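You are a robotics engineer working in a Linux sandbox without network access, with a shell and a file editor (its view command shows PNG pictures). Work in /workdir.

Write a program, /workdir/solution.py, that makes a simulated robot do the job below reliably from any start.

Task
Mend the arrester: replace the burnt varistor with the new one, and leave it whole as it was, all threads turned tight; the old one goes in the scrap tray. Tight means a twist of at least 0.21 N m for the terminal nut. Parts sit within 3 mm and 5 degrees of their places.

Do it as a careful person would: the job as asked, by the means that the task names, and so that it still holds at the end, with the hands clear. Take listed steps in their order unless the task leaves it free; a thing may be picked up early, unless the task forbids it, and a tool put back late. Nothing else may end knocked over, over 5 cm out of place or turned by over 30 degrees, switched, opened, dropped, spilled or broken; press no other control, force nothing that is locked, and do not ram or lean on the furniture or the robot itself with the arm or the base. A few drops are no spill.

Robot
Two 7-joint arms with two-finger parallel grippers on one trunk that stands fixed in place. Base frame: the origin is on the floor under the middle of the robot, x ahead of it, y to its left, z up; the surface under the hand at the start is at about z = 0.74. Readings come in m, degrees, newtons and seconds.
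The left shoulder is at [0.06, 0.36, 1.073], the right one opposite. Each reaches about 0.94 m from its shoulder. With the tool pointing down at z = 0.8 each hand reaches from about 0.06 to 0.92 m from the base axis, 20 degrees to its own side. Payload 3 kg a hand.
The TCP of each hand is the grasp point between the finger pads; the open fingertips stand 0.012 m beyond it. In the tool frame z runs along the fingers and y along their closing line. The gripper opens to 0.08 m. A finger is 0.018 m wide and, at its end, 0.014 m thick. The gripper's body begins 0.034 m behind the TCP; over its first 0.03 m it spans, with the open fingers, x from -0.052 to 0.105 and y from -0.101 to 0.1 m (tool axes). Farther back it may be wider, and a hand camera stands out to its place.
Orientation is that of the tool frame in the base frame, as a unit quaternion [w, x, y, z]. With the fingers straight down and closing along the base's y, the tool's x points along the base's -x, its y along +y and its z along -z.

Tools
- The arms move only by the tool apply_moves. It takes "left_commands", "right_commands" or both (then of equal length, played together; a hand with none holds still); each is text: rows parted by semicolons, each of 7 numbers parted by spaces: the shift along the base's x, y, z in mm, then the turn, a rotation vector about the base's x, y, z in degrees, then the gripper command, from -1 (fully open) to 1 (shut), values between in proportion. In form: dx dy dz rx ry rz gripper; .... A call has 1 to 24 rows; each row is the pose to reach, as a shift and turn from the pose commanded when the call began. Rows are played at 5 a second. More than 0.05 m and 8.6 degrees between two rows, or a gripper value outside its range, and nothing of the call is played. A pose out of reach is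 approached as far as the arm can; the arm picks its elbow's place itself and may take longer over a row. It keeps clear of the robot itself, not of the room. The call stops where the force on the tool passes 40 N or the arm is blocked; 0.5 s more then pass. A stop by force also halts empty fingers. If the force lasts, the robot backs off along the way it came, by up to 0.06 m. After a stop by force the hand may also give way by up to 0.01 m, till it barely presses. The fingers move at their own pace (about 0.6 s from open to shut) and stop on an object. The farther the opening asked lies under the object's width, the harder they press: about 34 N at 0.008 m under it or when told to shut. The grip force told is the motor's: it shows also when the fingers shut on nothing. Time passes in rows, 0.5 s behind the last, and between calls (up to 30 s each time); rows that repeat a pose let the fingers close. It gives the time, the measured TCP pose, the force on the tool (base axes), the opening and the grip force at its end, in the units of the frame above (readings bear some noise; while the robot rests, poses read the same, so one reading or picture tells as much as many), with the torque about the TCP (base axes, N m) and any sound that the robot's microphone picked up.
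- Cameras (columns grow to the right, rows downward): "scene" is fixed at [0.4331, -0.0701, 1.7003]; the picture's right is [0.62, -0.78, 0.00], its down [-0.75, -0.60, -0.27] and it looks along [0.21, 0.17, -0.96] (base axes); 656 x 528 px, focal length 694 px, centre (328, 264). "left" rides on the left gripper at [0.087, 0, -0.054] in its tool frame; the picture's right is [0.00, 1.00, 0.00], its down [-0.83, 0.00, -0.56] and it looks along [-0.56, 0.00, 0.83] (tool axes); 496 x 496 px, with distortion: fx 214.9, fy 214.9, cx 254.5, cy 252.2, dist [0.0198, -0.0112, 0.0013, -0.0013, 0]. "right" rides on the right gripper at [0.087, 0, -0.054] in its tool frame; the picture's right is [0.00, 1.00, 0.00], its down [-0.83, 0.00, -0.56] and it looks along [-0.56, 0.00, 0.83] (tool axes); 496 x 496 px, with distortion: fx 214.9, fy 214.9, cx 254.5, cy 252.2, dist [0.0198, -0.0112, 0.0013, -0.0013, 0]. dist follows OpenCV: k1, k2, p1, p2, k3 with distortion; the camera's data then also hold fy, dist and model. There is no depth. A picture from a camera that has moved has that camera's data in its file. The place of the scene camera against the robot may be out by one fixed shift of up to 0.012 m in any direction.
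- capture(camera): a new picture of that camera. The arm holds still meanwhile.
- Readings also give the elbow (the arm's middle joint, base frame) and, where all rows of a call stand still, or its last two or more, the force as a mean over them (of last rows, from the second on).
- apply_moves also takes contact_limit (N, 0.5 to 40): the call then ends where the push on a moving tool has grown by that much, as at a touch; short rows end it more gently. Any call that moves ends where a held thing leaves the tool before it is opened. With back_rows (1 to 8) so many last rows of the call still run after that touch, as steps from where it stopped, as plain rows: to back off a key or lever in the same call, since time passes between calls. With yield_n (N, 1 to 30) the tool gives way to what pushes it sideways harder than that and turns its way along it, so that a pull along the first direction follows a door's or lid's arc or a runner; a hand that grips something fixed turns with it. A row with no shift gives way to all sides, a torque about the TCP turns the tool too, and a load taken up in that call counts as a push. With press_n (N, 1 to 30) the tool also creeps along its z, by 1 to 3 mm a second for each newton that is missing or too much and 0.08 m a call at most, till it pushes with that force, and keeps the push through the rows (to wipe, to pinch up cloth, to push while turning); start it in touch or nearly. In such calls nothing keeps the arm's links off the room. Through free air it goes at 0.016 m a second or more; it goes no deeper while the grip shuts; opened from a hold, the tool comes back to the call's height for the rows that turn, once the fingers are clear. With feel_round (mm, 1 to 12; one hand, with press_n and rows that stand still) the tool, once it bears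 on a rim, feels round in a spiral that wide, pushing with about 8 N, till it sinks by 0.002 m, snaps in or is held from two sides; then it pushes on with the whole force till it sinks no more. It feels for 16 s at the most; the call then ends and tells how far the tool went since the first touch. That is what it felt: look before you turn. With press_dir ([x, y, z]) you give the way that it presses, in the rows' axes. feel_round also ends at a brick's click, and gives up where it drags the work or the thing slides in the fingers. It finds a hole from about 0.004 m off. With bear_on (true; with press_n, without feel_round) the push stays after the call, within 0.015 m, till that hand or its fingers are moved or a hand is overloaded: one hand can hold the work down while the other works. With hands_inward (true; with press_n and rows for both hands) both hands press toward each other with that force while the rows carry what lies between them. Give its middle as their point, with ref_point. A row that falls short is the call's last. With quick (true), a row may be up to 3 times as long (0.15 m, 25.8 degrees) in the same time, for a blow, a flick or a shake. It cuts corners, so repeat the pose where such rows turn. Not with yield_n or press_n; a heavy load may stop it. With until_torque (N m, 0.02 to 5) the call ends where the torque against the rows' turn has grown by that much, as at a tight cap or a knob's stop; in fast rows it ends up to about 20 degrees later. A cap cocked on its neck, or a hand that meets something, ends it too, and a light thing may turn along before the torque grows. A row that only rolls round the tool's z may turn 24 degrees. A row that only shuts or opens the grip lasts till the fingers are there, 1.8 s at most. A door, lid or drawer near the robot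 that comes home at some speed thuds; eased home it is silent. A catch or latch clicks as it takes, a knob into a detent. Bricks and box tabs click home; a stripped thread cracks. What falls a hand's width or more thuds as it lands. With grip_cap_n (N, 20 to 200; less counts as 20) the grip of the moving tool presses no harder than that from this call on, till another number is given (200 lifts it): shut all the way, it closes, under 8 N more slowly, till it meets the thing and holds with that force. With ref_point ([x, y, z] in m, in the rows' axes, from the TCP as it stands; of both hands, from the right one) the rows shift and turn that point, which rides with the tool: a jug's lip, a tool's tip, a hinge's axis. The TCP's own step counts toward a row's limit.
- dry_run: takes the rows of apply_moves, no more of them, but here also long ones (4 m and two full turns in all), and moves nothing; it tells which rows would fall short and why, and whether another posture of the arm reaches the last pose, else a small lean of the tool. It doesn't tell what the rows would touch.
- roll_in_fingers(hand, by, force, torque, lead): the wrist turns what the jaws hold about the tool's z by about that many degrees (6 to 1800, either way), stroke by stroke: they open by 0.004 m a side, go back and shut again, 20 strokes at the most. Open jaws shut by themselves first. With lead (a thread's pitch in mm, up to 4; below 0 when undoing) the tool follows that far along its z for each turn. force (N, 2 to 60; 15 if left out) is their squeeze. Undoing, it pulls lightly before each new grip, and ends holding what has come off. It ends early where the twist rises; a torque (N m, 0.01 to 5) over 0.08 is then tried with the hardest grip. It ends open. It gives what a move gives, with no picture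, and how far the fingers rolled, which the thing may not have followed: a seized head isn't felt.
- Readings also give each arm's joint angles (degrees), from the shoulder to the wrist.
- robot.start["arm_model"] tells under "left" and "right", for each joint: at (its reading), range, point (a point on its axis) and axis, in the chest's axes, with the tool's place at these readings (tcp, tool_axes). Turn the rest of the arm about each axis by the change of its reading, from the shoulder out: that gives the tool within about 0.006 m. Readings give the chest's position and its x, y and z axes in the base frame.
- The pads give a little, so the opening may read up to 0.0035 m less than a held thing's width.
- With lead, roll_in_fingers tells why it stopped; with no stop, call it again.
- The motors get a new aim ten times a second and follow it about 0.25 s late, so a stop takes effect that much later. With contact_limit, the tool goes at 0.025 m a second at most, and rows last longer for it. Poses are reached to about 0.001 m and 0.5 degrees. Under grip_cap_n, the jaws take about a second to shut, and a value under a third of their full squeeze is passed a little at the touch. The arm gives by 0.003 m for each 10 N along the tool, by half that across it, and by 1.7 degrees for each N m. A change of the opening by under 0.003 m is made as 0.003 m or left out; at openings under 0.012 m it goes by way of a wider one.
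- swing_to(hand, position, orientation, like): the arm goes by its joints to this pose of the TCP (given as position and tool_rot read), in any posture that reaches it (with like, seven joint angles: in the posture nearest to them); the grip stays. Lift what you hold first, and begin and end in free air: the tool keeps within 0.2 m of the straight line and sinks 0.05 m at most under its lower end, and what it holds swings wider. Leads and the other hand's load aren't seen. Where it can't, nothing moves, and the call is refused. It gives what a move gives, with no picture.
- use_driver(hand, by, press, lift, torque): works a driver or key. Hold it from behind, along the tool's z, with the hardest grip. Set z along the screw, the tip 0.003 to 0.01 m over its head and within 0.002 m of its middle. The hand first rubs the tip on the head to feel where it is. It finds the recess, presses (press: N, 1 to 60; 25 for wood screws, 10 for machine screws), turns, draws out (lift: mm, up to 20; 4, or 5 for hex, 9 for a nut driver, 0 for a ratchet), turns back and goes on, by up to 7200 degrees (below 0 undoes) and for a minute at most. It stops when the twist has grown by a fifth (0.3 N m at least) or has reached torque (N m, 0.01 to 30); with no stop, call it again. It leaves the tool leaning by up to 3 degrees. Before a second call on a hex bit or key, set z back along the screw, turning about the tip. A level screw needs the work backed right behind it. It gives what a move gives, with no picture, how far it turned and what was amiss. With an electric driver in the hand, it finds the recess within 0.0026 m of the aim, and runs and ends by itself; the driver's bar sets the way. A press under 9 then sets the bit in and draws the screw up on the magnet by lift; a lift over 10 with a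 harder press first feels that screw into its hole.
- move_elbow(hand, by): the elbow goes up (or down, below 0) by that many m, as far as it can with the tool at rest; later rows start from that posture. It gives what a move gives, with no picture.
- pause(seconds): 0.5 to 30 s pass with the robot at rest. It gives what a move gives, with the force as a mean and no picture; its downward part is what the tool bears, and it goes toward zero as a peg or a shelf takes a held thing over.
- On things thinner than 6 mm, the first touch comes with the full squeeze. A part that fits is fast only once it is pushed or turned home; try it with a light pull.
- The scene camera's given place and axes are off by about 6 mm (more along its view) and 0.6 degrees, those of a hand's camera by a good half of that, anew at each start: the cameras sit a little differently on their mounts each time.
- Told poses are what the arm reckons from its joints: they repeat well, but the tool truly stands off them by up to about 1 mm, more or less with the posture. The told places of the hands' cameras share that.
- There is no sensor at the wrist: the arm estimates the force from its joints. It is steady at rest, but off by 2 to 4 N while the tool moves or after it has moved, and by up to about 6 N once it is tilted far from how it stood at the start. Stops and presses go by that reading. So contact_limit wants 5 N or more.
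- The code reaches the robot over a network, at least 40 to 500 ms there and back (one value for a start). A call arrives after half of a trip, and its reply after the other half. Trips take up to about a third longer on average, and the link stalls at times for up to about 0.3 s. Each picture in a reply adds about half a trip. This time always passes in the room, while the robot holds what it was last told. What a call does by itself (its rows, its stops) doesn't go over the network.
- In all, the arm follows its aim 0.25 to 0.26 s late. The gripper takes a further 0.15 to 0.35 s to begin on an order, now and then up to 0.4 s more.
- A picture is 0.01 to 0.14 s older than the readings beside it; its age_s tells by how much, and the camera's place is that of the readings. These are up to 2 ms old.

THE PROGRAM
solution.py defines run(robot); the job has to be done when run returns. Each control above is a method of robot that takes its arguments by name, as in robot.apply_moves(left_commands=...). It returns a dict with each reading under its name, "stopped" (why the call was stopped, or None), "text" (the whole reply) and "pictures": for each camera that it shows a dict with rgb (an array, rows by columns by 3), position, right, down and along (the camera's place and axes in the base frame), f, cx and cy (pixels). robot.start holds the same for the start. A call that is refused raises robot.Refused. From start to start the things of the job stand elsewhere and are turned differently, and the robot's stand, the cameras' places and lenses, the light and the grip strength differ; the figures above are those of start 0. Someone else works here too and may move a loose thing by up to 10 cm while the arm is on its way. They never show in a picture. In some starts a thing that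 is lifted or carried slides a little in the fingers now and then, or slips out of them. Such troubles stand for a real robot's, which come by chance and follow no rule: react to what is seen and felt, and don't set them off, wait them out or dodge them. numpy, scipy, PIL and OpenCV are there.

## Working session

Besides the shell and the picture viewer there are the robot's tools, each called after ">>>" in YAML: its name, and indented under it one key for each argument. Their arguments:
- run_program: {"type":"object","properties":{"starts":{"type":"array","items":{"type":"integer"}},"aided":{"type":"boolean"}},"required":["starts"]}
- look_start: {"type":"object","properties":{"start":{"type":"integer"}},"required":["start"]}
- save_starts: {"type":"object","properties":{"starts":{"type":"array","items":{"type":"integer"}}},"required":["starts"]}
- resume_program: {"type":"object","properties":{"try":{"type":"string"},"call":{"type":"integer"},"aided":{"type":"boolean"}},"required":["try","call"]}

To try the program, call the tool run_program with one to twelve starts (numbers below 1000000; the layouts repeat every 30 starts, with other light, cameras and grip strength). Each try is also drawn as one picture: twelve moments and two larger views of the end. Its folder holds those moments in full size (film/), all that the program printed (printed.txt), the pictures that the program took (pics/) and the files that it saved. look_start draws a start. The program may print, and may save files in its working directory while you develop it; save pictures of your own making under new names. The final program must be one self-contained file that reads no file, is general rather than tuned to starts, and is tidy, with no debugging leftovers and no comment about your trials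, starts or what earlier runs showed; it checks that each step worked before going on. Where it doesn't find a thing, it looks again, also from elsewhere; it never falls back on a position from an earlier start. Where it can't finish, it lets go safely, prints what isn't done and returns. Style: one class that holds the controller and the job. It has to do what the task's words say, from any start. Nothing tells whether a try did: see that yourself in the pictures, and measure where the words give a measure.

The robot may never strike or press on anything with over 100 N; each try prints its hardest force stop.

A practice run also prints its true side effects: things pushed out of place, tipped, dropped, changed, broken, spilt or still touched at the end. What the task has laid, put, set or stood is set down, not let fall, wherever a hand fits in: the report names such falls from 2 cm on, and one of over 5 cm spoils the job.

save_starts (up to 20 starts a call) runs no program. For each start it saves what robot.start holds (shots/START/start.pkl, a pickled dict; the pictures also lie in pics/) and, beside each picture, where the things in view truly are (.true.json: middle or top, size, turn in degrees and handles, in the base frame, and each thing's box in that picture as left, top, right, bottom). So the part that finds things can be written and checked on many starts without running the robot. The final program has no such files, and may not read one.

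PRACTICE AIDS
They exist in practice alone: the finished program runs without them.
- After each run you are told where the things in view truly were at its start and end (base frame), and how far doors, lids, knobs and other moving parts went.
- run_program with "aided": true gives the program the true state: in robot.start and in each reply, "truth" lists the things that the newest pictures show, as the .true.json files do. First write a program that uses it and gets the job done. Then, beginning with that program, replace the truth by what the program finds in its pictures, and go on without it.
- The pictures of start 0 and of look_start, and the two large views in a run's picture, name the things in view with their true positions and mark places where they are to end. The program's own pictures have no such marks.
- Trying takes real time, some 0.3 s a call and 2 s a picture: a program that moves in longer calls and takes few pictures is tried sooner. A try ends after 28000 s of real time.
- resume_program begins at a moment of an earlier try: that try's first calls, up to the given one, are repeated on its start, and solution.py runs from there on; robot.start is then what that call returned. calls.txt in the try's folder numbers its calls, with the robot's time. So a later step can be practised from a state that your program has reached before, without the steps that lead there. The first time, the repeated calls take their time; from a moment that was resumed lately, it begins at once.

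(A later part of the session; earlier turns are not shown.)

```bash
cd /workdir && sed -n 420,800p core.py
```

```text
        arrived = self.move(arm, goal, step)
        miss = self.measured(arm, goal[3]) - goal
        if not arrived or np.abs(miss * np.repeat([1000, 2], 3)).max() > 6:
            arm.aim = goal + miss
            raise LookupError(f'the {arm.side} hand did not get where it was sent')
        arm.aim = goal + 0.3 * miss

    def feel_to(self, arm, z, slack=0.002):
        """Goes down to a height; False if something holds the hand up more than slack over it."""
        for _ in range(4):
            before = arm.aim[2]
            self.move(arm, np.r_[arm.aim[:2], z, arm.aim[3:]], 0.003, contact_limit=7)
            if arm.aim[2] < z + slack or arm.aim[2] > before - 0.0015:
                break
        return arm.aim[2] < z + slack

    def rise(self, arm, z):
        if z > arm.aim[2]:
            self.glide(arm, np.r_[arm.aim[:2], z, arm.aim[3:]], 0.015)

    def spin(self, arm, by, lead=0.0, step=20, **options):
        """Rolls the wrist about the upright, rising by lead for each turn."""
        way = np.array([0, 0, lead * by / 360, by, 0, 0])
        shares = np.linspace(0, 1, int(np.ceil(abs(by) / step - 0.01)) + 1 if abs(by) > step else 2)[1:]
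        return self.play(arm, np.outer(shares, [0, 0, way[2] * 1000, 0, 0, by]), arm.aim + way, **options)

    def set_gap(self, arm, gap):
        grip = max(1 - gap / 0.04, -1.0)
        if grip != arm.grip:
            arm.grip = grip
            self.play(arm, np.zeros((1, 6)), arm.aim)

    # Planning

    def stretch(self, arm, pose):
        """By how much a pose lies beyond the arm's reach; negative within it."""
        along = tool_axes(pose)[:, 2]
        flange = pose[:3] - 0.207 * along - arm.shoulder
        return np.hypot(flange @ along, np.linalg.norm(np.cross(flange, along)) - 0.088) - 0.7

    def reaches(self, arm, xy, z=TABLE):
        return self.stretch(arm, upright(xy, z, 0)) < 0

    def yaw_range(self, arm, xy):
        x, y = xy[:2] - arm.shoulder[:2]
        return np.sort(np.degrees(np.arctan2(y, x)) + arm.sign * WRIST_RANGE)

    def yaws(self, arm, xy):
        """The yaws that the wrist allows at a place, in steps from the present one."""
        low, high = self.yaw_range(arm, xy)
        return np.arange(low + (arm.aim[3] - low) % 10, high, 10)

    def wrist(self, arm, pose):
        """Where the middle of the wrist is, give or take the posture that the arm picks."""
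        along, inward = tool_axes(pose)[:, 2], np.r_[arm.shoulder[:2] - pose[:2], 0]
        inward -= along * (inward @ along)
        return pose[:3] - 0.207 * along + 0.088 * inward / np.linalg.norm(inward)

    def posts(self, without=None):
        """What stands on the mat, as upright cylinders: x, y, radius, top."""
        things = [(0, 0, 0, 0)]
        if self.axis is not None:
            stack_top = self.spare.seat or NUT_SEAT
            things += [(*self.axis, 0.031, STACK_FOOT), (*self.axis, 0.016, stack_top), (*self.axis, 0.006, ROD_TOP)]
        for part in self.parts:
            if part is not without and part.place not in ('hand', 'lost'):
                points, centre = surface(part), middle(part)[:2]
                things.append((*centre, np.linalg.norm(points[:, :2] - centre, axis=1).max(), points[:, 2].max()))
        return np.array(things)

    def clearances(self, arm, poses, gap, without=None):
        """For each pose the room between the hand with its load and each obstacle, the table first."""
        shape, posts, result = hand_points(gap), self.posts(without), []
        if arm.held:
            shape = np.vstack([shape, surface(arm.held)[::3]])
        for pose in poses:
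            points = np.vstack([shape @ tool_axes(pose).T + pose[:3], ring(-0.05, 0.05)[::6] + self.wrist(arm, pose)])
            z, room = points[:, 2], sampled(self.room, ((points[:, :2] - CELLS[0, 0]) / CELL)[:, ::-1])
            apart = [z - TABLE, np.maximum(room + 0.45 * (z - TABLE), z - ROOM_TOP)]
            apart += list(np.maximum(cdist(posts[:, :2], points[:, :2]) - posts[:, 2:3], z - posts[:, 3:]))
            if self.plate:
                apart.append(np.maximum(outside(self.plate, points), z - PLATE_TOP - 0.004))
            if self.tray:
                apart.append(np.maximum(np.abs(outside(self.tray, points) + 0.0025) - 0.0025, z - TRAY_RIM))
            result.append(np.min(apart, axis=1))
        return np.array(result)

    def feasible(self, arm, pose):
        """Whether the arm gets to a tilted pose from where it is, with its wrist well over the table."""
        if self.stretch(arm, pose) > 0 or self.wrist(arm, pose)[2] < TABLE + 0.1:
            return False
        path = np.vstack([np.linspace(arm.aim, pose + [0, 0, 0.06, 0, 0, 0], 21)[1:], pose])
        return 'fall short' not in self.robot.dry_run(**self.commands(arm, self.rows_to(arm, path)))['text']

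    def roomiest(self, arm, poses, drawbacks, gap, without=None):
        """Which of the poses leaves the hand the most room; a drawback of 1 weighs as much as a graze."""
        crowding = np.exp(-np.maximum(self.clearances(arm, poses, gap, without)[:, 1:], -0.3) / 0.005).sum(1)
        for k in np.argsort(crowding + drawbacks + 1e-4 * np.abs(np.array(poses)[:, 3] - arm.aim[3])):
            if poses[k][4] == 0 or self.feasible(arm, poses[k]):
                return k
        raise LookupError(f'the {arm.side} arm has no posture for this')

    def best_grip(self, arm, part):
        """The pose for taking a loose part, and the tilt for setting it down, which rights it if it has fallen."""
        top, (least, most), ways = part.axes[:, 2], TILT_RANGE, []
        low, high = self.yaw_range(arm, middle(part))
        across = np.arange(low + (heading(top) - low) % 180, high, 180)
        for yaw in self.yaws(arm, middle(part)) if abs(top[2]) > 0.97 else across:
            lean = np.degrees(np.arctan2(-top @ turned(UP * np.radians(yaw))[:, 0], top[2]))
            wanted = np.clip(lean if abs(lean) < 105 else lean - np.copysign(90, lean), -90, 90) * (abs(lean) > 8)
            for tilt in 0.0, -20.0, 20.0, least, most:
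                for turn in {0.0, wanted}:
                    if least <= tilt + turn <= most:
                        drawback = 0.5 * (turn != wanted) + 0.3 * (tilt != 0) + 0.02 * (tilt == most)
                        ways.append((grip_pose(part, yaw, tilt, turn), drawback, tilt + turn))
        poses, drawbacks, tilts = zip(*ways)
        best = self.roomiest(arm, poses, drawbacks, part.width + 0.026, part)
        return poses[best], tilts[best]

    def resting_pose(self, arm, xy):
        """The pose that puts the held part on the ground at xy; one that lies is laid with its top to the robot."""
        part, poses, drawbacks = arm.held, [], []
        for yaw in self.yaws(arm, xy):
            axes = tool_axes([0, 0, 0, yaw, part.tilt, 0])
            poses.append(np.r_[xy, self.ground(xy) - (surface(part) @ axes[2]).min(), yaw, part.tilt, 0])
            drawbacks.append(0.1 * (xy - arm.shoulder[:2]) @ (axes @ part.axes)[:2, 2])
        return poses[self.roomiest(arm, poses, drawbacks, part.width + 0.014)]

    def clear_height(self, arm, poses):
        """The least height, no lower than the lowest of the poses, at which all of them leave room."""
        poses, margin = np.array(poses), 0.018 if arm.held else 0.011
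        poses[:, 2] = poses[:, 2].min()
        while self.clearances(arm, poses, self.gap(arm)).min() < margin and poses[0, 2] < ROOM_TOP + 0.04:
            poses[:, 2] += 0.005
        return poses[0, 2]

    def travel(self, arm, goal):
        """Goes up as far as needed, across, and down to a pose; the other arm makes way first."""
        for other in self.arms:
            if other is not arm:
                self.rest(other)
        self.cross(arm, goal)

    def cross(self, arm, goal):
        height = self.clear_height(arm, np.linspace(arm.aim, goal, 20))
        self.rise(arm, height)
        if np.linalg.norm(goal[:2] - arm.aim[:2]) < 0.01 and abs(arm.aim[4]) < 1 and not arm.held \
                and abs(goal[3] - arm.aim[3]) > 30:
            self.spin(arm, goal[3] - arm.aim[3])
        self.glide(arm, np.r_[goal[:2], max(height, goal[2]), goal[3:]])
        self.glide(arm, goal, 0.02)

    def rest(self, arm):
        home = upright([0.4, 0.45 * arm.sign], 1.12, 0.0)
        if np.linalg.norm(arm.aim[:3] - home[:3]) > 0.02:
            self.cross(arm, home)

    def hover(self, arm, pose, z):
        """Travels to over a pose, as low as there is room and no lower than z."""
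        pose = np.r_[pose[:2], z, pose[3:]]
        pose[2] = self.clear_height(arm, [pose])
        self.travel(arm, pose)

    def free_spot(self, part, arms):
        """A place on the mat near the arrester that these arms reach, with room for a hand all round."""
        spots, room = CELLS[::4, ::4].reshape(-1, 2), self.room[::4, ::4].ravel()
        distance = np.linalg.norm(spots - self.axis, axis=1)
        margins = [distance - 0.135, room - 0.09, outside(self.tray, spots) - 0.05 - part.radius]
        margins += [0.75 - np.linalg.norm(spots - arm.shoulder[:2], axis=1) for arm in arms]
        margins += [np.linalg.norm(spots - spot, axis=1) - 0.08 for spot in self.blocked_spots]
        for other in self.parts:
            if other is not part and other.place in ('table', 'astray'):
                needed = 0.125 if 'housing' in (part.name, other.name) else 0.08
                margins.append(np.linalg.norm(spots - middle(other)[:2], axis=1) - needed)
        return spots[np.argmax(10 * np.minimum(margins, 0).sum(0) + 0.3 * np.minimum(room, 0.2) - distance)]

    def tray_spot(self, arm):
        """Where an arm sets a part down in the tray: the middle, or a little nearer if that is too far."""
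        inward = (arm.shoulder[:2] - self.tray.centre) / np.linalg.norm(arm.shoulder[:2] - self.tray.centre)
        beyond = self.stretch(arm, upright(self.tray.centre, TABLE, 0))
        return self.tray.centre + inward * np.clip(beyond + 0.005, 0, 0.016)

    def ground(self, xy):
        """The height of what a part stands on at this place."""
        return PLATE_TOP if outside(self.plate, xy) < 0 else TRAY_FLOOR if outside(self.tray, xy) < 0 else TABLE

    def nearest_arms(self, xy):
        return [arm for arm in sorted(self.arms, key=lambda arm: arm is not self.main) if self.reaches(arm, xy)]

    # Seeing

    def look(self, arm):
        picture = self.robot.capture(camera=arm.side)['pictures'][arm.side]
        pose = self.measured(arm, arm.aim[3])
        axes = tool_axes(pose)
        view = SimpleNamespace(rgb=np.float32(picture['rgb']) / 255, dist=picture.get('dist', np.zeros(5)),
                               focal=np.array([picture['f'], picture.get('fy', picture['f'])]),
                               centre=np.array([picture['cx'], picture['cy']]) - 0.5,
                               position=pose[:3] + axes @ arm.mount.position, axes=axes @ arm.mount.axes)
        view.hand_mask, view.keys = hand_mask(view, pose[:3], axes, self.gap(arm)), colour_keys(view.rgb)
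        return view

    def survey(self, attempt=0):
        """Three pictures of the whole mat from high up; each attempt takes them from other places."""
        arm, views = self.main, []
        self.set_gap(arm, 0.08)
        for x, y, yaw in (0.55, 0.3, -45), (0.48, 0.08, 0), (0.55, -0.12, 40):
            shift = [0, -0.1, 0.07][attempt % 3]
            self.travel(arm, upright([x + shift, y * arm.sign], 1.06, (yaw + 200 * shift) * arm.sign))
            views.append(self.look(arm))
        return views

    def map_mat(self, views):
        """Measures for each cell how far it lies inside the mat; the board and the neighbours lie outside."""
        share, seen = from_above(views, ['mat', 'red'], TABLE)
        mat = cv2.morphologyEx(np.uint8(share * seen > 0.7), cv2.MORPH_OPEN, np.ones((3, 3)))
        count, labels, stats, _ = cv2.connectedComponentsWithStats(mat)
        if count > 1:
            mat = np.pad(labels == 1 + stats[1:, cv2.CC_STAT_AREA].argmax(), 40)
            mat = (distance_transform_edt(distance_transform_edt(~mat) < 26) >= 26)[40:-40, 40:-40]
            self.room = (distance_transform_edt(np.pad(mat, 1))[1:-1, 1:-1] - distance_transform_edt(~mat)) * CELL

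    def sighting(self, views, part, near=None, radius=0.035):
        """Where the colours of a part best show in the views: x and y, and a score from 0 to 1."""
        aloft = part is self.nut and self.axis is None
        z = NUT_SEAT + 0.01 if aloft else TABLE + min(part.radius, part.height / 2)
        masked = [surface(other) for other in self.parts if other is not part and other.place not in ('hand', 'lost')]
        if self.axis is not None:
            masked.append(np.vstack([ring(z, 0.008, self.axis) for z in (TABLE, ROD_TOP)]))
            if part.mark == 'grey':
                masked.append(plate_model()[0].points @ self.plate.axes.T + [*self.axis, 0])
        own, size = from_above(views, part.colours, z, masked), np.hypot(part.radius, part.height / 2)
        score = around(own, 0, 0.9 * part.radius) - around(own, size + 0.006, size + 0.016)
        score *= np.minimum(around(from_above(views, [part.mark], z, masked), 0, size) / 0.05, 1)
        score *= self.room > (0.04 if aloft else 0)
        if near is not None:
            score *= np.linalg.norm(CELLS - near[:2], axis=2) < radius
        for spot in part.wrong_spots:
            score[np.linalg.norm(CELLS - spot, axis=2) < 0.025] *= 0.7
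        return peak(score)

    def sight_tray(self, views):
        """Finds the tray's corners; False if the views do not show it whole."""
        share, _ = from_above(views, ['red'], (TRAY_FLOOR + TRAY_RIM) / 2)
        count, labels, stats, _ = cv2.connectedComponentsWithStats(np.uint8((share > 0.5) & (self.room > -0.03)))
        if count < 2:
            return False
        cells = CELLS[labels == 1 + stats[1:, cv2.CC_STAT_AREA].argmax()]
        centre, sides, angle = cv2.minAreaRect(np.float32(cells))
        if not (0.09 < min(sides) < 0.14 and 0.12 < max(sides) < 0.175):
            return False
        self.tray = rectangle(centre, angle, (0.065, 0.05) if sides[0] > sides[1] else (0.05, 0.065))
        return True

    def circle(self, arm, part):
        """Four pictures of a part from all sides."""
        views, centre = [], middle(part)
        self.set_gap(arm, 0.08)
        for yaw, lift in zip(self.yaw_range(arm, centre)[1] - [10, 100, 190, 280], (0.085, 0.035, 0.085, 0.035)):
            self.hover(arm, upright(centre, 0, yaw), centre[2] + lift)
            views.append(self.look(arm))
        return views

    def examine(self, arm, part, guesses, surroundings=()):
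        """Finds from all sides where a part is and which of the guessed axes it has.

        The first time for an arm, the same pictures also tell how its camera sits on the hand.
        """
        views, centre = self.circle(arm, part), middle(part)
        pixels = [project(view, np.r_[self.sighting([view], part, centre)[0], centre[2]]) for view in views]

        def misfit(numbers):
            return np.concatenate([numbers[:3] / (1e-5 if arm.calibrated else 0.005), numbers[3:] / 0.02] + [
                project(corrected(view, np.r_[numbers[:3], 0, 0, 0]), centre + [*numbers[3:], 0]) - pixel
                for view, pixel in zip(views, pixels)])

        rough = least_squares(misfit, np.zeros(5), loss='soft_l1', f_scale=2).x
        shift, xy = np.r_[rough[:3], 0, 0, 0], centre[:2] + rough[3:]
        views, ground = [corrected(view, shift) for view in views], part.seat if surroundings else self.ground(xy)
        spread = [0.003] * 3 + [0.1] * 3 if arm.calibrated else [0.003, 0.003, 0, 0, 0, 0.1] + [0.004] * 3 + [0.008] * 3
        fit = max((match(views, part, footing(part, axes, xy, ground), axes, spread, (8, 7, 6, 5, 4, 3, 2, 2),
                         surroundings) for axes in guesses), key=lambda fit: fit.merit)
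        if fit.score < 0.5:
            part.place = 'lost'
            part.wrong_spots.append(xy)
            raise LookupError(f'the {part.name} was not where it seemed to be')
        arm.mount, arm.calibrated = corrected(corrected(arm.mount, shift), fit.camera), True
        part.foot, part.axes = fit.foot, fit.axes

    def locate(self, part):
        """Finds out how a part lies that has fallen or been turned over."""
        arms = self.nearest_arms(middle(part))
        if not arms:
            raise RuntimeError(f'the {part.name} is out of reach')
        self.examine(arms[0], part, attitudes(part))
        if part.reversible and part.axes[2, 2] < 0:
            part.foot, part.axes = part.foot + part.axes[:, 2] * part.height, part.axes @ DOWN
        xy, part.place = middle(part)[:2], 'astray'
        if part.axes[2, 2] > 0.99 and abs(part.foot[2] - self.ground(xy)) < 0.004:
            part.foot, part.axes = np.r_[xy, self.ground(xy)], LEVEL
            part.place = 'table' if self.ground(xy) == TABLE else 'astray'

    def measure(self, view, part):
        """Fits the place of a loose part, which may have been moved; False if it is not seen."""
        guesses = [np.zeros(2)]
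        if part is not self.housing:
            spot, score = self.sighting([view], part, middle(part), 0.12)
            guesses += [spot - middle(part)[:2]] if score > 0.3 else []
        fits = []
        for shift in np.vstack([[0, 0], RING[::8] * 0.005, RING[4::8] * 0.011]):
            fits += [match([view], part, part.foot + [*guess + shift, 0], part.axes, [0.004] * 2) for guess in guesses]
            best = max(fits, key=lambda fit: fit.score)
            if best.score > 0.7:
                break
        if best.score > 0.5:
            part.foot = best.foot
        return best.score > 0.5

    def height_on_rod(self, part):
        """Looks how far over its seat a part sits on the rod; None if it is not seen there."""
        self.hover(self.main, upright(self.axis, 0, self.main.aim[3]), max(part.seat + part.height, ROD_TOP) + 0.025)
        view = self.look(self.main)
        best = max((match([view], part, np.r_[self.axis, z], LEVEL, [0.0003, 0.0003, 0.003])
                    for z in np.arange(part.seat, ROD_TOP + 0.004, 0.004)[:16]), key=lambda fit: fit.score)
        return best.foot[2] - part.seat if best.score > 0.5 else None

    def search(self, part):
        """Finds a part whose place is not known: on the rod, or anywhere on the mat."""
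        for arm in self.arms:
            self.set_gap(arm, 0.08)
        if part.seat and np.linalg.norm(part.foot[:2] - self.axis) < 0.03:
            lift = self.height_on_rod(part)
            if lift is not None:
                part.foot, part.axes = np.r_[self.axis, part.seat + lift], LEVEL
                part.place = 'arrester' if lift < 0.002 and part is not self.nut else 'rod'
                return
        for attempt in range(3):
            views = self.survey(attempt)
            self.sight_tray(views)
            spot, score = self.sighting(views, part)
            if score > 0.3:
                part.place, part.foot, part.axes = 'astray', np.r_[spot, self.ground(spot)], LEVEL
                if part.name == 'burnt varistor' and outside(self.tray, spot) < -0.01:
                    part.place = 'tray'
                else:
                    self.locate(part)
                return
        raise RuntimeError(f'the {part.name} is nowhere to be seen')

    # Handling

    def grasp(self, arm, part):
        self.set_gap(arm, 0.0)
        if abs(self.gap(arm) - part.width + 0.001) > 0.003:
            self.set_gap(arm, part.width + 0.026)
            part.place = 'lost'
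            raise LookupError(f'the fingers did not get hold of the {part.name}')
        axes = tool_axes(arm.aim)
        arm.held, part.place = part, 'hand'
        part.foot, part.axes = (part.foot - arm.aim[:3]) @ axes, axes.T @ part.axes

    def let_go(self, arm, place):
        """Notes that the held part stays behind where it is."""
        part, arm.held, axes = arm.held, None, tool_axes(arm.aim)
        part.place, part.foot, part.axes, part.tilt = place, arm.aim[:3] + axes @ part.foot, axes @ part.axes, 0.0

    def release(self, arm, place, ground):
        """Opens the fingers and rises from a part that rests at this height."""
        part = arm.held
        self.let_go(arm, place)
        part.foot[2] += ground - surface(part)[:, 2].min()
        self.set_gap(arm, part.width + 0.014)
        self.rise(arm, max(surface(part)[:, 2].max() + 0.03, arm.aim[2] + 0.02))

    def lower_around(self, arm, part, z):
        """Lowers the open fingers to both sides of a part."""
        self.glide(arm, np.r_[arm.aim[:2], min(arm.aim[2], surface(part)[:, 2].max() + 0.025), arm.aim[3:]], 0.02)
        if not self.feel_to(arm, z):
            self.rise(arm, arm.aim[2] + 0.04)
            part.place = 'lost'
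            raise LookupError(f'the fingers met something over the {part.name}')
```

```bash
cd /workdir && sed -n 800,1200p core.py; cat dev.py; cat mk.sh lg.sh ed.py lk.py
```

```text
            raise LookupError(f'the fingers met something over the {part.name}')

    def follow(self, arm, part):
        """Looks at a loose part again and gives how far it is from where it was thought to be."""
        before = part.foot
        if not self.measure(self.look(arm), part):
            part.place = 'lost'
            raise LookupError(f'the {part.name} is not where it was')
        return np.r_[part.foot - before, 0, 0, 0]

    def pick_up(self, arm, part):
        """Takes a loose part, after looking at it from above and again from between the fingers."""
        if not arm.calibrated:
            self.examine(arm, part, [part.axes])
        self.set_gap(arm, part.width + 0.026)
        pose, tilt = self.best_grip(arm, part)
        self.hover(arm, pose, surface(part)[:, 2].max() + 0.035)
        shift = self.follow(arm, part)
        if np.linalg.norm(shift) < 0.012:
            pose = pose + shift
            self.glide(arm, np.r_[pose[:2], arm.aim[2], pose[3:]])
            self.lower_around(arm, part, pose[2])
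            shift = self.follow(arm, part)
        if np.linalg.norm(shift) > 0.006:
            self.rise(arm, surface(part)[:, 2].max() + 0.035)
            raise LookupError(f'the {part.name} has moved')
        self.glide(arm, pose + shift)
        self.grasp(arm, part)
        part.tilt = tilt
        self.rise(arm, pose[2] + 0.02)

    def take_off(self, arm, part):
        """Takes the topmost part from the rod."""
        z = max(part.foot[2] + part.hold, LOWEST_GRIP)
        if z - 0.012 > part.foot[2] + part.height - 0.004:
            raise RuntimeError(f'the {part.name} sits too low on the rod for the fingers')
        self.set_gap(arm, part.width + 0.02)
        low, high = self.yaw_range(arm, self.axis)
        yaw = low if part is self.nut else np.clip(arm.aim[3], low + 50, high - 50)
        self.hover(arm, upright(self.axis, 0, yaw), part.foot[2] + part.height + 0.025)
        self.lower_around(arm, part, z)
        self.grasp(arm, part)
        if part is self.nut:
            self.unscrew(arm)
        self.rise(arm, self.over_rod(arm))

    def over_rod(self, arm):
        """The height of the hand at which the held part is clear of the rod."""
        return ROD_TOP + arm.held.foot[2] + 0.019

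    def threaded(self, arm):
        """Pulls lightly to feel whether the held nut is on its thread; if it is not, it stays lifted."""
        z, before = arm.aim[2], self.height(arm)
        self.move(arm, arm.aim + [0, 0, 0.006, 0, 0, 0], 0.0025, contact_limit=7)
        if self.height(arm) > before + 0.0035:
            return False
        self.move(arm, np.r_[arm.aim[:2], z, arm.aim[3:]])
        return True

    def wind_back(self, arm, yaw):
        """Lets go of the threaded nut and turns the wrist back, with the fingers beside it."""
        if arm.held:
            self.let_go(arm, 'rod')
        self.nut.foot = np.r_[self.axis, max(self.nut.foot[2], NUT_SEAT)]
        self.set_gap(arm, self.nut.width + 0.008)
        self.spin(arm, yaw - arm.aim[3])
        self.glide(arm, upright(self.axis, self.nut.foot[2] + self.nut.hold, yaw))

    def unscrew(self, arm):
        low, high = self.yaw_range(arm, self.axis)
        for _ in range(14):
            self.spin(arm, high - arm.aim[3], PITCH)
            if not self.threaded(arm):
                return
            self.wind_back(arm, low)
            self.grasp(arm, self.nut)
        raise RuntimeError('the nut does not come off')

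    def set_down(self, arm, xy, place):
        """Lowers the held part by feel till it rests, lets go and looks whether it has stayed."""
        part, pose = arm.held, self.resting_pose(arm, xy)
        self.hover(arm, pose, pose[2] + 0.019)
        self.feel_to(arm, pose[2] - 0.006, 0.008)
        if not -0.0045 < self.height(arm) - pose[2] < 0.014:
            self.rise(arm, arm.aim[2] + 0.02)
            self.blocked_spots.append(xy)
            raise LookupError(f'the {part.name} found no firm ground')
        self.release(arm, place, self.ground(xy))
        if place == 'tray':
            if self.sighting([self.look(arm)], part, xy, 0.025)[1] < 0.3:
                part.place = 'lost'
                raise LookupError(f'the {part.name} does not show in the tray')
        elif pose[4] or part.axes[2, 2] < 0.99:
            self.locate(part)
        else:
            self.follow(arm, part)

    def park(self, arm, *others):
        self.set_down(arm, self.free_spot(arm.held, [arm, *others]), 'table')

    def scrap(self, arm):
        for lift in 0.15, 0.22:
            self.hover(arm, self.resting_pose(arm, self.tray_spot(arm)), TABLE + lift)
            if self.sight_tray([self.look(arm)]):
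                if not self.reaches(arm, self.tray_spot(arm)):
                    raise LookupError('the tray has moved out of reach')
                return self.set_down(arm, self.tray_spot(arm), 'tray')
        part = arm.held
        self.park(arm, self.main)
        part.place = 'lost'
        raise LookupError('the tray is not where it was')

    def put_on(self, arm):
        """Slides the held part down the rod to its seat, or screws it on if it is the nut."""
        part = arm.held
        low, high = self.yaw_range(arm, self.axis)
        as_before = low - 40 + (-heading((DOWN @ part.axes)[:, 0]) - low + 40) % 360
        yaw = high if part is self.nut else np.clip(as_before if part is self.housing else arm.aim[3], low, high)
        self.travel(arm, upright(self.axis, self.over_rod(arm), yaw))
        if not (self.start_thread(arm) if part is self.nut else self.slide_down(arm)):
            self.rise(arm, self.over_rod(arm) + 0.005)
            self.park(arm)
            raise LookupError(f'the {part.name} did not go on the rod')
        if part is self.nut:
            self.tighten(arm)
        else:
            self.release(arm, 'arrester', part.seat)
        lift = self.height_on_rod(part)
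        part.place = 'arrester' if lift is not None and abs(lift) < 0.002 else 'lost'
        if part.place == 'lost':
            raise LookupError(f'the {part.name} does not sit on its seat')

    def slide_down(self, arm):
        """Lowers the held part on the rod, feeling for the hole if it catches; False if it stays high."""
        z = max(arm.held.seat + arm.held.foot[2], LOWEST_GRIP)
        if not self.feel_to(arm, max(z - 0.003, LOWEST_GRIP), 0.005):
            self.play(arm, np.zeros((3, 6)), arm.aim, press_n=8, feel_round=4)
        return arm.aim[2] < z + 0.009

    def start_thread(self, arm):
        """Sets the held nut on the rod and turns it once under a light push; False if the thread has not caught."""
        self.feel_to(arm, ROD_TOP + self.nut.foot[2] - 0.004, 0.005)
        self.nut.foot[2] = self.height(arm) - ROD_TOP
        self.spin(arm, self.yaw_range(arm, self.axis)[0] - arm.aim[3], PITCH, press_n=5)
        return self.threaded(arm)

    def tighten(self, arm):
        """Turns the nut down stroke by stroke, till it holds against the fingers with the twist asked for."""
        low, high = self.yaw_range(arm, self.axis)
        for _ in range(12):
            self.wind_back(arm, high)
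            self.grasp(arm, self.nut)
            if arm.aim[2] - self.nut.hold > NUT_SEAT + 0.0002:
                self.spin(arm, low - high, PITCH)
                continue
            self.spin(arm, -180)
            loaded = self.twist(arm)
            self.wind_back(arm, high - 180)
            if loaded - self.twist(arm) >= TIGHT:
                return
        raise RuntimeError('the nut does not get tight')

    def twist(self, arm):
        """Turns the wrist on in small steps and gives the high readings of the twist against that, in N m."""
        readings = []
        for _ in range(16):
            self.spin(arm, -3)
            readings.append(self.state[arm.side + '_moment'][2])
        return np.mean(sorted(readings)[-4:])

    def bring(self, part, goal):
        """Gets a part to the table, the tray or its seat, and tries again where a step fails."""
        for _ in range(16):
            try:
                if part.place == 'lost':
                    self.search(part)
                else:
                    self.carry(part, goal)
            except LookupError as trouble:
                print(f'Trying again: {trouble}.')
            if part.place == goal:
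                return
        raise RuntimeError(f'the {part.name} does not get to the {goal}')

    def carry(self, part, goal):
        """Takes a part to its goal, or to the table if it has to be righted or handed to the other arm first."""
        able = [self.main]
        if goal == 'tray':
            able = [arm for arm in self.arms if self.reaches(arm, self.tray_spot(arm))]
        if part.place in ('table', 'astray'):
            near = self.nearest_arms(middle(part))
        else:
            near = [arm for arm in self.arms if arm.held is part] or [self.main]
        if not able or not near:
            raise RuntimeError(f'the {part.name} or the {goal} is out of reach')
        sides = [arm.side for arm in able]
        arm = next((arm for arm in near if arm.side in sides), near[0])
        if part.place in ('arrester', 'rod'):
            self.take_off(arm, part)
        elif part.place != 'hand':
            self.pick_up(arm, part)
        if goal == 'table' or arm.side not in sides or part.tilt or part.axes[2, 2] > -0.99:
            self.park(arm, able[0])
        elif goal == 'tray':
            self.scrap(arm)
        else:
            self.put_on(arm)

    # The job

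    def find_work(self):
        """Maps the mat and finds the arrester, the tray and the new varistor."""
        below = shifted(self.housing.model, HOUSING_SEAT - NUT_SEAT) + shifted(plate_model(), -NUT_SEAT)
        for attempt in range(4):
            try:
                views = self.survey(attempt)
                self.map_mat(views)
                spot, score = self.sighting(views, self.nut)
                if score < 0.3 or not self.sight_tray(views):
                    raise LookupError('the arrester or the tray is not in sight')
                self.nut.place, self.nut.foot = 'arrester', np.r_[spot, NUT_SEAT]
                self.main = next((arm for arm in self.arms if self.reaches(arm, spot, 1.0)), self.main)
                self.examine(self.main, self.nut, [turned(UP * k * np.pi / 24) for k in range(12)], below)
                break
            except LookupError as trouble:
                print(f'Trying again: {trouble}.')
        else:
            raise RuntimeError('the arrester and the tray were not found')
        self.axis = self.nut.foot[:2].copy()
        self.plate = rectangle(self.axis, heading(self.nut.axes[:, 0]), (0.055, 0.055))
        self.housing.place, self.housing.foot = 'arrester', np.r_[self.axis, HOUSING_SEAT]
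        spot, score = self.sighting(views, self.spare)
        if score > 0.3:
            self.spare.place, self.spare.foot = 'table', np.r_[spot, TABLE]

    def read_stack(self):
        """Looks at the bared stack; gives the burnt varistor and the sound ones over it, from the bottom up."""
        arm, seats = self.main, STACK_FOOT + self.spare.height * np.arange(4)
        low, high = self.yaw_range(arm, self.axis)
        for yaw in np.clip(arm.aim[3], low + 50, high - 50), low + 20, high - 20:
            self.hover(arm, upright(self.axis, 0, yaw), ROD_TOP + 0.02)
            view = self.look(arm)
            side = ring(0, self.spare.radius, self.axis)
            side = side[np.argsort(np.linalg.norm(side - view.position, axis=1))[:13]]
            green = np.array([np.mean([sampled(np.float32(view.keys['green']), project(view, side + UP * (seat + z)))
                                       for z in (0.008, 0.011, 0.014)]) for seat in seats])
            if np.sum(green < 0.15) == 1 and np.sum(green > 0.3) == 3:
                level = int(green.argmin())
                stack = [new_part('varistor' if k > level else 'burnt varistor', seats[k]) for k in range(level, 4)]
                for part in stack:
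                    part.place, part.foot = 'arrester', np.r_[self.axis, part.seat]
                self.parts += stack
                self.spare.seat = seats[level]
                return stack[0], stack[1:]
        raise RuntimeError('no single burnt varistor shows in the stack')

    def mend(self):
        self.find_work()
        self.bring(self.nut, 'table')
        self.bring(self.housing, 'table')
        self.undone.pop(0)
        burnt, upper = self.read_stack()
        for part in upper[::-1]:
            self.bring(part, 'table')
        self.bring(burnt, 'tray')
        self.undone.pop(0)
        self.bring(self.spare, 'arrester')
        self.undone.pop(0)
        for part in upper + [self.housing]:
            self.bring(part, 'arrester')
        self.undone.pop(0)
        self.bring(self.nut, 'arrester')
        self.undone.pop(0)

    def withdraw(self):
        """Sets down whatever is still held and takes both hands clear."""
        for arm in self.arms:
            try:
                if arm.held and np.linalg.norm(arm.aim[:2] - self.axis) < 0.01 \
                        and arm.aim[2] - arm.held.foot[2] < ROD_TOP:
                    self.release(arm, 'rod', arm.aim[2] - arm.held.foot[2])
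                elif arm.held:
                    self.park(arm)
            except (RuntimeError, LookupError, self.robot.Refused) as trouble:
                print(f'While letting go: {trouble}.')
            try:
                self.rest(arm)
            except (LookupError, self.robot.Refused) as trouble:
                print(f'While withdrawing: {trouble}.')

    def run(self):
        try:
            self.mend()
            print('The arrester is mended.')
        except (RuntimeError, LookupError, self.robot.Refused) as trouble:
            print(f'Giving up: {trouble}. Not done: {", ".join(self.undone)}.')
        self.withdraw()


def run(robot):
    Mender(robot).run()


import pickle, traceback, time
np.set_printoptions(precision=2, suppress=True, linewidth=200)
DROPS, CHANCE, WHICH = 0, 0.0, ''
_print = print
def print(*a):
    with open('log.txt', 'a') as f: _print(*a, file=f)
    if a and isinstance(a[0], str) and a[0].startswith(('Giving', 'The arr', 'While', '!')): _print(*a)
_match = match; FITS = []
def match(*a, **k):
    f = _match(*a, **k); FITS.append(f); return f
MM = np.array([1000,1000,1000,1,1,1])
class Spy:
    def __init__(s, r): s.r = r; s.start = r.start; s.Refused = r.Refused; s.n = 0
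    def apply_moves(s, **k): s.n += 1; return s.r.apply_moves(**k)
    def dry_run(s, **k): s.n += 1; s.dry = s.r.dry_run(**k); return s.dry
    def capture(s, **k): s.n += 1; s.shot = s.r.capture(**k); return s.shot
class Dev(Mender):
    def __init__(s, r):
        s.k = 0; s.truth = []; s.drops = 0; super().__init__(Spy(r)); s.rng = np.random.default_rng(int(time.time()*1000) % 100000); s.rel = None
    def say(s, *a): print(f'[{s.robot.n} {s.state["t"]:.0f}s]', *a)
    def play(s, arm, rows, goal, **o):
        try: return super().play(arm, rows, goal, **o)
        finally:
            st = s.state
            if st['stopped'] or 'press_n' in o: s.say('  play', o, (s.measured(arm, goal[3])*MM).round(1), 'F', st[arm.side+'_contact_force'], 'gap', s.gap(arm), (st['stopped'] or '')[:200].replace('the force on the tool changed by as much as was asked','touch').replace("the commanded pose now lies on the row's line, as far along as the tool got",'line'))
            s.trace(arm)
            snd = [l for l in st['text'].split('\n') if any(w in l for w in ('sound', 'thud', 'click', 'crack', 'hear'))]
            if snd: s.say('  SOUND', snd)
    def trace(s, arm):
        T = [t for t in s.state.get('truth') or [] if 'centre' in t]; p = s.measured(arm, 0); A = tool_axes(p)
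        if not arm.held: s.rel = None; return
        key = arm.held.name.split()[-1]; c = [t for t in T if key in t['name'] and 'dome' not in t['name'] and np.linalg.norm(np.array(t['centre'])-p[:3]) < (.06 if key == 'housing' else .025) and ('burnt' in t['name']) == ('burnt' in arm.held.name)]
        if c:
            t = min(c, key=lambda t: np.linalg.norm(np.array(t['centre'])-p[:3])); rel = (np.array(t['centre'])-p[:3])@A*1000
            if s.rel is not None and np.abs(rel-s.rel).max() > 3: s.say('  SLID', arm.held.name, s.rel.round(1), '->', rel.round(1), 'tilt', t['tilt'], 'at', (p*MM).round(0)); s.rel = rel
            if s.rel is None: s.rel = rel
    def glide(s, arm, goal, *a):
        try: super().glide(arm, goal, *a)
        except LookupError as e:
            if 'did not get' in str(e): s.say('  GLIDE', (goal*MM).round(1), 'miss', ((s.measured(arm, goal[3])-goal)*MM).round(1), s.state[arm.side+'_joint angles'])
            raise
    def travel(s, arm, goal):
        part = arm.held
        if part and s.drops < DROPS and WHICH in part.name and part.tilt == 0 and s.rng.random() < CHANCE and np.linalg.norm(goal[:2]-arm.aim[:2]) > .05:
            s.drops += 1; far = max(goal, arm.aim, key=lambda p: np.linalg.norm(p[:2]-s.axis)); u = s.rng.uniform(0, .4)
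            xy = far[:2]*(1-u) + s.axis*u; t = s.rng.choice([-1, 1])*s.rng.uniform(25, 40)
            pose = np.r_[xy, .8, arm.aim[3], t, 0]; pose[2] = s.clear_height(arm, [pose]); super().travel(arm, pose)
            s.say('DROP', part.name, (pose*MM).round(0)); s.set_gap(arm, .08); s.play(arm, np.zeros((2, 6)), arm.aim); s.move(arm, arm.aim+[0,0,.06,0,0,0]); s.set_gap(arm, 0)
        super().travel(arm, goal)
    def look(s, arm):
        v = super().look(arm); s.truth = s.robot.shot.get('truth', []); s.k += 1
        d = {k: x for k, x in vars(v).items() if k not in ('rgb', 'keys')}
        pickle.dump(dict(view=d, raw=s.robot.shot['pictures'][arm.side]['rgb'], truth=s.truth, pose=s.measured(arm, arm.aim[3]), gap=s.gap(arm), side=arm.side, n=s.robot.n,
                         me={k: x for k, x in vars(s).items() if k in ('parts', 'axis', 'plate', 'tray', 'arms', 'blocked_spots')}, room=np.float16(s.room)), open(f'look_{s.k:03d}.pkl', 'wb'))
        return v
    def true(s, part, c):
        key = part.name.split()[-1]
        T = [t for t in s.truth if 'centre' in t and key in t['name'] and 'dome' not in t['name'] and ('burnt' in t['name']) == ('burnt' in part.name)]
        if not T: return 'no truth'
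        t = min(T, key=lambda t: np.linalg.norm(np.array(t['centre'])-c))
        return f"err {((c-t['centre'])*1000).round(1)} tilt {t.get('tilt')} yaw {t['yaw']:.0f}"
    def lean(s, axes): return f'{np.degrees(np.arccos(np.clip(axes[2,2],-1,1))):.0f}/{heading(axes[:,2]):.0f}'
    def examine(s, arm, part, *a):
        FITS.clear()
        try: return super().examine(arm, part, *a)
        finally:
            best = sorted(FITS, key=lambda f: -f.merit); other = [f for f in best if abs(f.axes[:,2] @ best[0].axes[:,2] if part.reversible else (1+f.axes[:,2] @ best[0].axes[:,2])/2) < .9][:1]
            s.say(f'examine#{s.k}', arm.side, part.name, (middle(part)*1000).round(1), [(s.lean(f.axes), round(float(f.score), 2), round(f.merit)) for f in best[:1]+other], s.true(part, middle(part)))
    def measure(s, view, part):
        FITS.clear(); ok = super().measure(view, part)
        s.say(f'measure#{s.k}', part.name, ok, (middle(part)*1000).round(1), s.lean(part.axes), 'score', round(max(f.score for f in FITS), 2), s.true(part, middle(part))); return ok
    def height_on_rod(s, part):
        FITS.clear(); h = super().height_on_rod(part)
        s.say(f'on rod#{s.k}', part.name, None if h is None else round(h*1000, 1), 'score', round(max(f.score for f in FITS), 2), s.true(part, np.r_[s.axis, part.seat+part.height/2])); return h
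    def sighting(s, views, part, *a, **k):
        r = super().sighting(views, part, *a, **k)
        if len(views) > 1 or part.place == 'tray': s.say(f'sighting#{s.k}', part.name, r[0].round(3), round(r[1], 2), s.true(part, np.r_[r[0], .75]))
        return r
    def sight_tray(s, views):
        ok = super().sight_tray(views); T = [t for t in s.truth if t['name'] == 'scrap tray' and 'centre' in t]
        if not ok or not T or np.linalg.norm(s.tray.centre-T[0]['centre'][:2]) > .008: s.say(f'tray#{s.k}', ok, ok and s.tray.centre.round(3).tolist(), T and T[0]['centre'])
        return ok
    def best_grip(s, arm, part):
        pose, tilt = super().best_grip(arm, part)
        s.say('grip', (pose*MM).round(0), 'then', round(tilt), 'room', (s.clearances(arm, [pose], part.width+.026, part)[0, 1:].min()*1000).round(0)); return pose, tilt
    def resting_pose(s, arm, xy):
        pose = super().resting_pose(arm, xy)
        s.say('rest at', (pose*MM).round(0), 'room', (s.clearances(arm, [pose], arm.held.width+.014)[0, 1:].min()*1000).round(0)); return pose
    def grasp(s, arm, part):
        try: super().grasp(arm, part)
        finally:
            if not (part is s.nut and arm.aim[2] > .87): s.say('grasp', arm.side, part.name, (arm.aim*MM).round(1), 'gap', s.gap(arm), 'N', s.state[arm.side+'_gripper_force'])
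    def twist(s, arm):
        t = super().twist(arm); s.say('twist', round(t, 3), s.true(s.nut, np.r_[s.axis, .876]) if not s.truth else [x['yaw'] for x in s.state.get('truth', []) if x['name'] == 'terminal nut']); return t
    def start_thread(s, arm):
        s.say('start thread', [x['yaw'] for x in s.state.get('truth', []) if x['name'] == 'terminal nut']); return super().start_thread(arm)
    def carry(s, part, goal):
        s.say('== carry', part.name, part.place, '->', goal); return super().carry(part, goal)
def revive(robot, run, k):
    d = pickle.load(open(f'/workdir/runs/{run}/look_{k:03d}.pkl', 'rb')); s = object.__new__(Dev); vars(s).update(d['me'])
    s.robot = Spy(robot); s.state = robot.start; s.room = np.float32(d['room']); s.nut, s.housing, s.spare = s.parts[:3]; s.main = s.arms[0]
    s.k = 0; s.truth = []; s.drops = 0; s.rng = np.random.default_rng(1); s.rel = None; s.undone = []
    if 'mat' not in vars(s): s.mat = s.room
    return s
def run(robot):
    try: Dev(robot).run()
    except Exception: print('!' + traceback.format_exc()[-900:])
#!/bin/bash
# mk.sh final | dev [drops chance which]
cd /workdir; if [ "$1" = final ]; then cp core.py solution.py; else cat core.py dev.py | sed "s/^DROPS, CHANCE, WHICH = .*/DROPS, CHANCE, WHICH = ${2:-0}, ${3:-0}, '$4'/" > solution.py; fi; python -c "import solution"
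#!/bin/bash
cat /workdir/runs/$1_start$2/log.txt | sed 's/stopped in row//; s/(left hand)://; s/(right hand)://; s/; the commanded pose is now the measured one/ M/; s/contact_limit/cl/; s/  */ /g; s/axis \[0. 0. 1.\] //' | cut -c1-${3:-170}
def sub(old,new,path='/workdir/core.py'):
    s=open(path).read(); assert s.count(old)==1,(s.count(old),old); open(path,'w').write(s.replace(old,new))
def method(name,new,path='/workdir/core.py'):
    import re
    s=open(path).read(); m=re.search(r'^( *)def '+name+r'\(',s,re.M); ind=m.group(1)
    e=re.compile(r'\n+(?='+ind+r'(def |# )|(def|class) )').search(s,m.end())
    open(path,'w').write(s[:m.start()]+new.rstrip('\n')+s[e.start():])
import pickle, numpy as np, cv2, glob
from types import SimpleNamespace
import core
from core import *
from tools import save, grid
def L(run, s, k):
    d = pickle.load(open(f'/workdir/runs/{run}_start{s}/look_{k:03d}.pkl','rb'))
    v = SimpleNamespace(**d['view']); v.rgb = np.float32(d['raw'])/255; v.keys = colour_keys(v.rgb); d['v'] = v
    return d
def me(d):
    m = object.__new__(Mender); vars(m).update(d['me']); m.room = np.float32(d['room'])
    m.nut, m.housing, m.spare = m.parts[:3]; m.main = m.arms[0]; return m
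def crop(v, p, r=50, k=4, keys=False, lines=None):
    c = project(v, p).round().astype(int); im = (v.rgb*255).astype(np.uint8)
    if keys:
        im = np.zeros_like(im)
        for n, col in dict(mat=(40,60,140), red=(220,30,30), green=(30,200,30), gold=(240,200,30), grey=(150,150,150)).items(): im[v.keys[n]] = col
    im = cv2.copyMakeBorder(im, r,r,r,r, cv2.BORDER_CONSTANT); c = np.clip(c,0,495)
    im = cv2.resize(im[c[1]:c[1]+2*r, c[0]:c[0]+2*r], None, fx=k, fy=k, interpolation=cv2.INTER_CUBIC)
    for q in ([] if lines is None else project(v, lines)): cv2.circle(im, tuple(((q-c+r+.5)*k-.5).round().astype(int).tolist()), 1, (255,0,255), -1)
    return im
def tru(d, name):
    return [t for t in d['truth'] if 'centre' in t and t['name']==name]
```

```bash
cd /workdir; ls runs | tail -30; ls shots | head -40; cat tools.py
```

```text
013_start6
013_start7
013_start8
013_start9
014_start0
015_start1
015_start14
015_start19
015_start24
015_start6
015_start7
016_start1
016_start10
016_start11
016_start12
016_start13
016_start14
016_start2
016_start3
016_start4
016_start5
016_start8
016_start9
017_start5
018_start5
019_start1
020_start15
020_start16
020_start17
020_start18
0
1
10
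11
12
13
14
15
16
17
18
19
2
20
21
22
23
24
25
26
27
28
29
3
4
5
6
7
8
9
import pickle, json, numpy as np, cv2
def load(s): return pickle.load(open(f'/workdir/shots/{s}/start.pkl','rb'))
def truth(s):
    out=[]
    for c in ['scene','left','right']:
        out+=json.load(open(f'/workdir/shots/{s}/pics/000_{c}.true.json'))['things']
    return out
def save(p,rgb): cv2.imwrite(p,np.ascontiguousarray(rgb[...,::-1]))
def grid(ims,n):
    h=max(i.shape[0] for i in ims); w=max(i.shape[1] for i in ims)
    rows=(len(ims)+n-1)//n
    G=np.zeros((rows*h,n*w,3),np.uint8)
    for k,i in enumerate(ims): G[k//n*h:k//n*h+i.shape[0],k%n*w:k%n*w+i.shape[1]]=i
    return G
```

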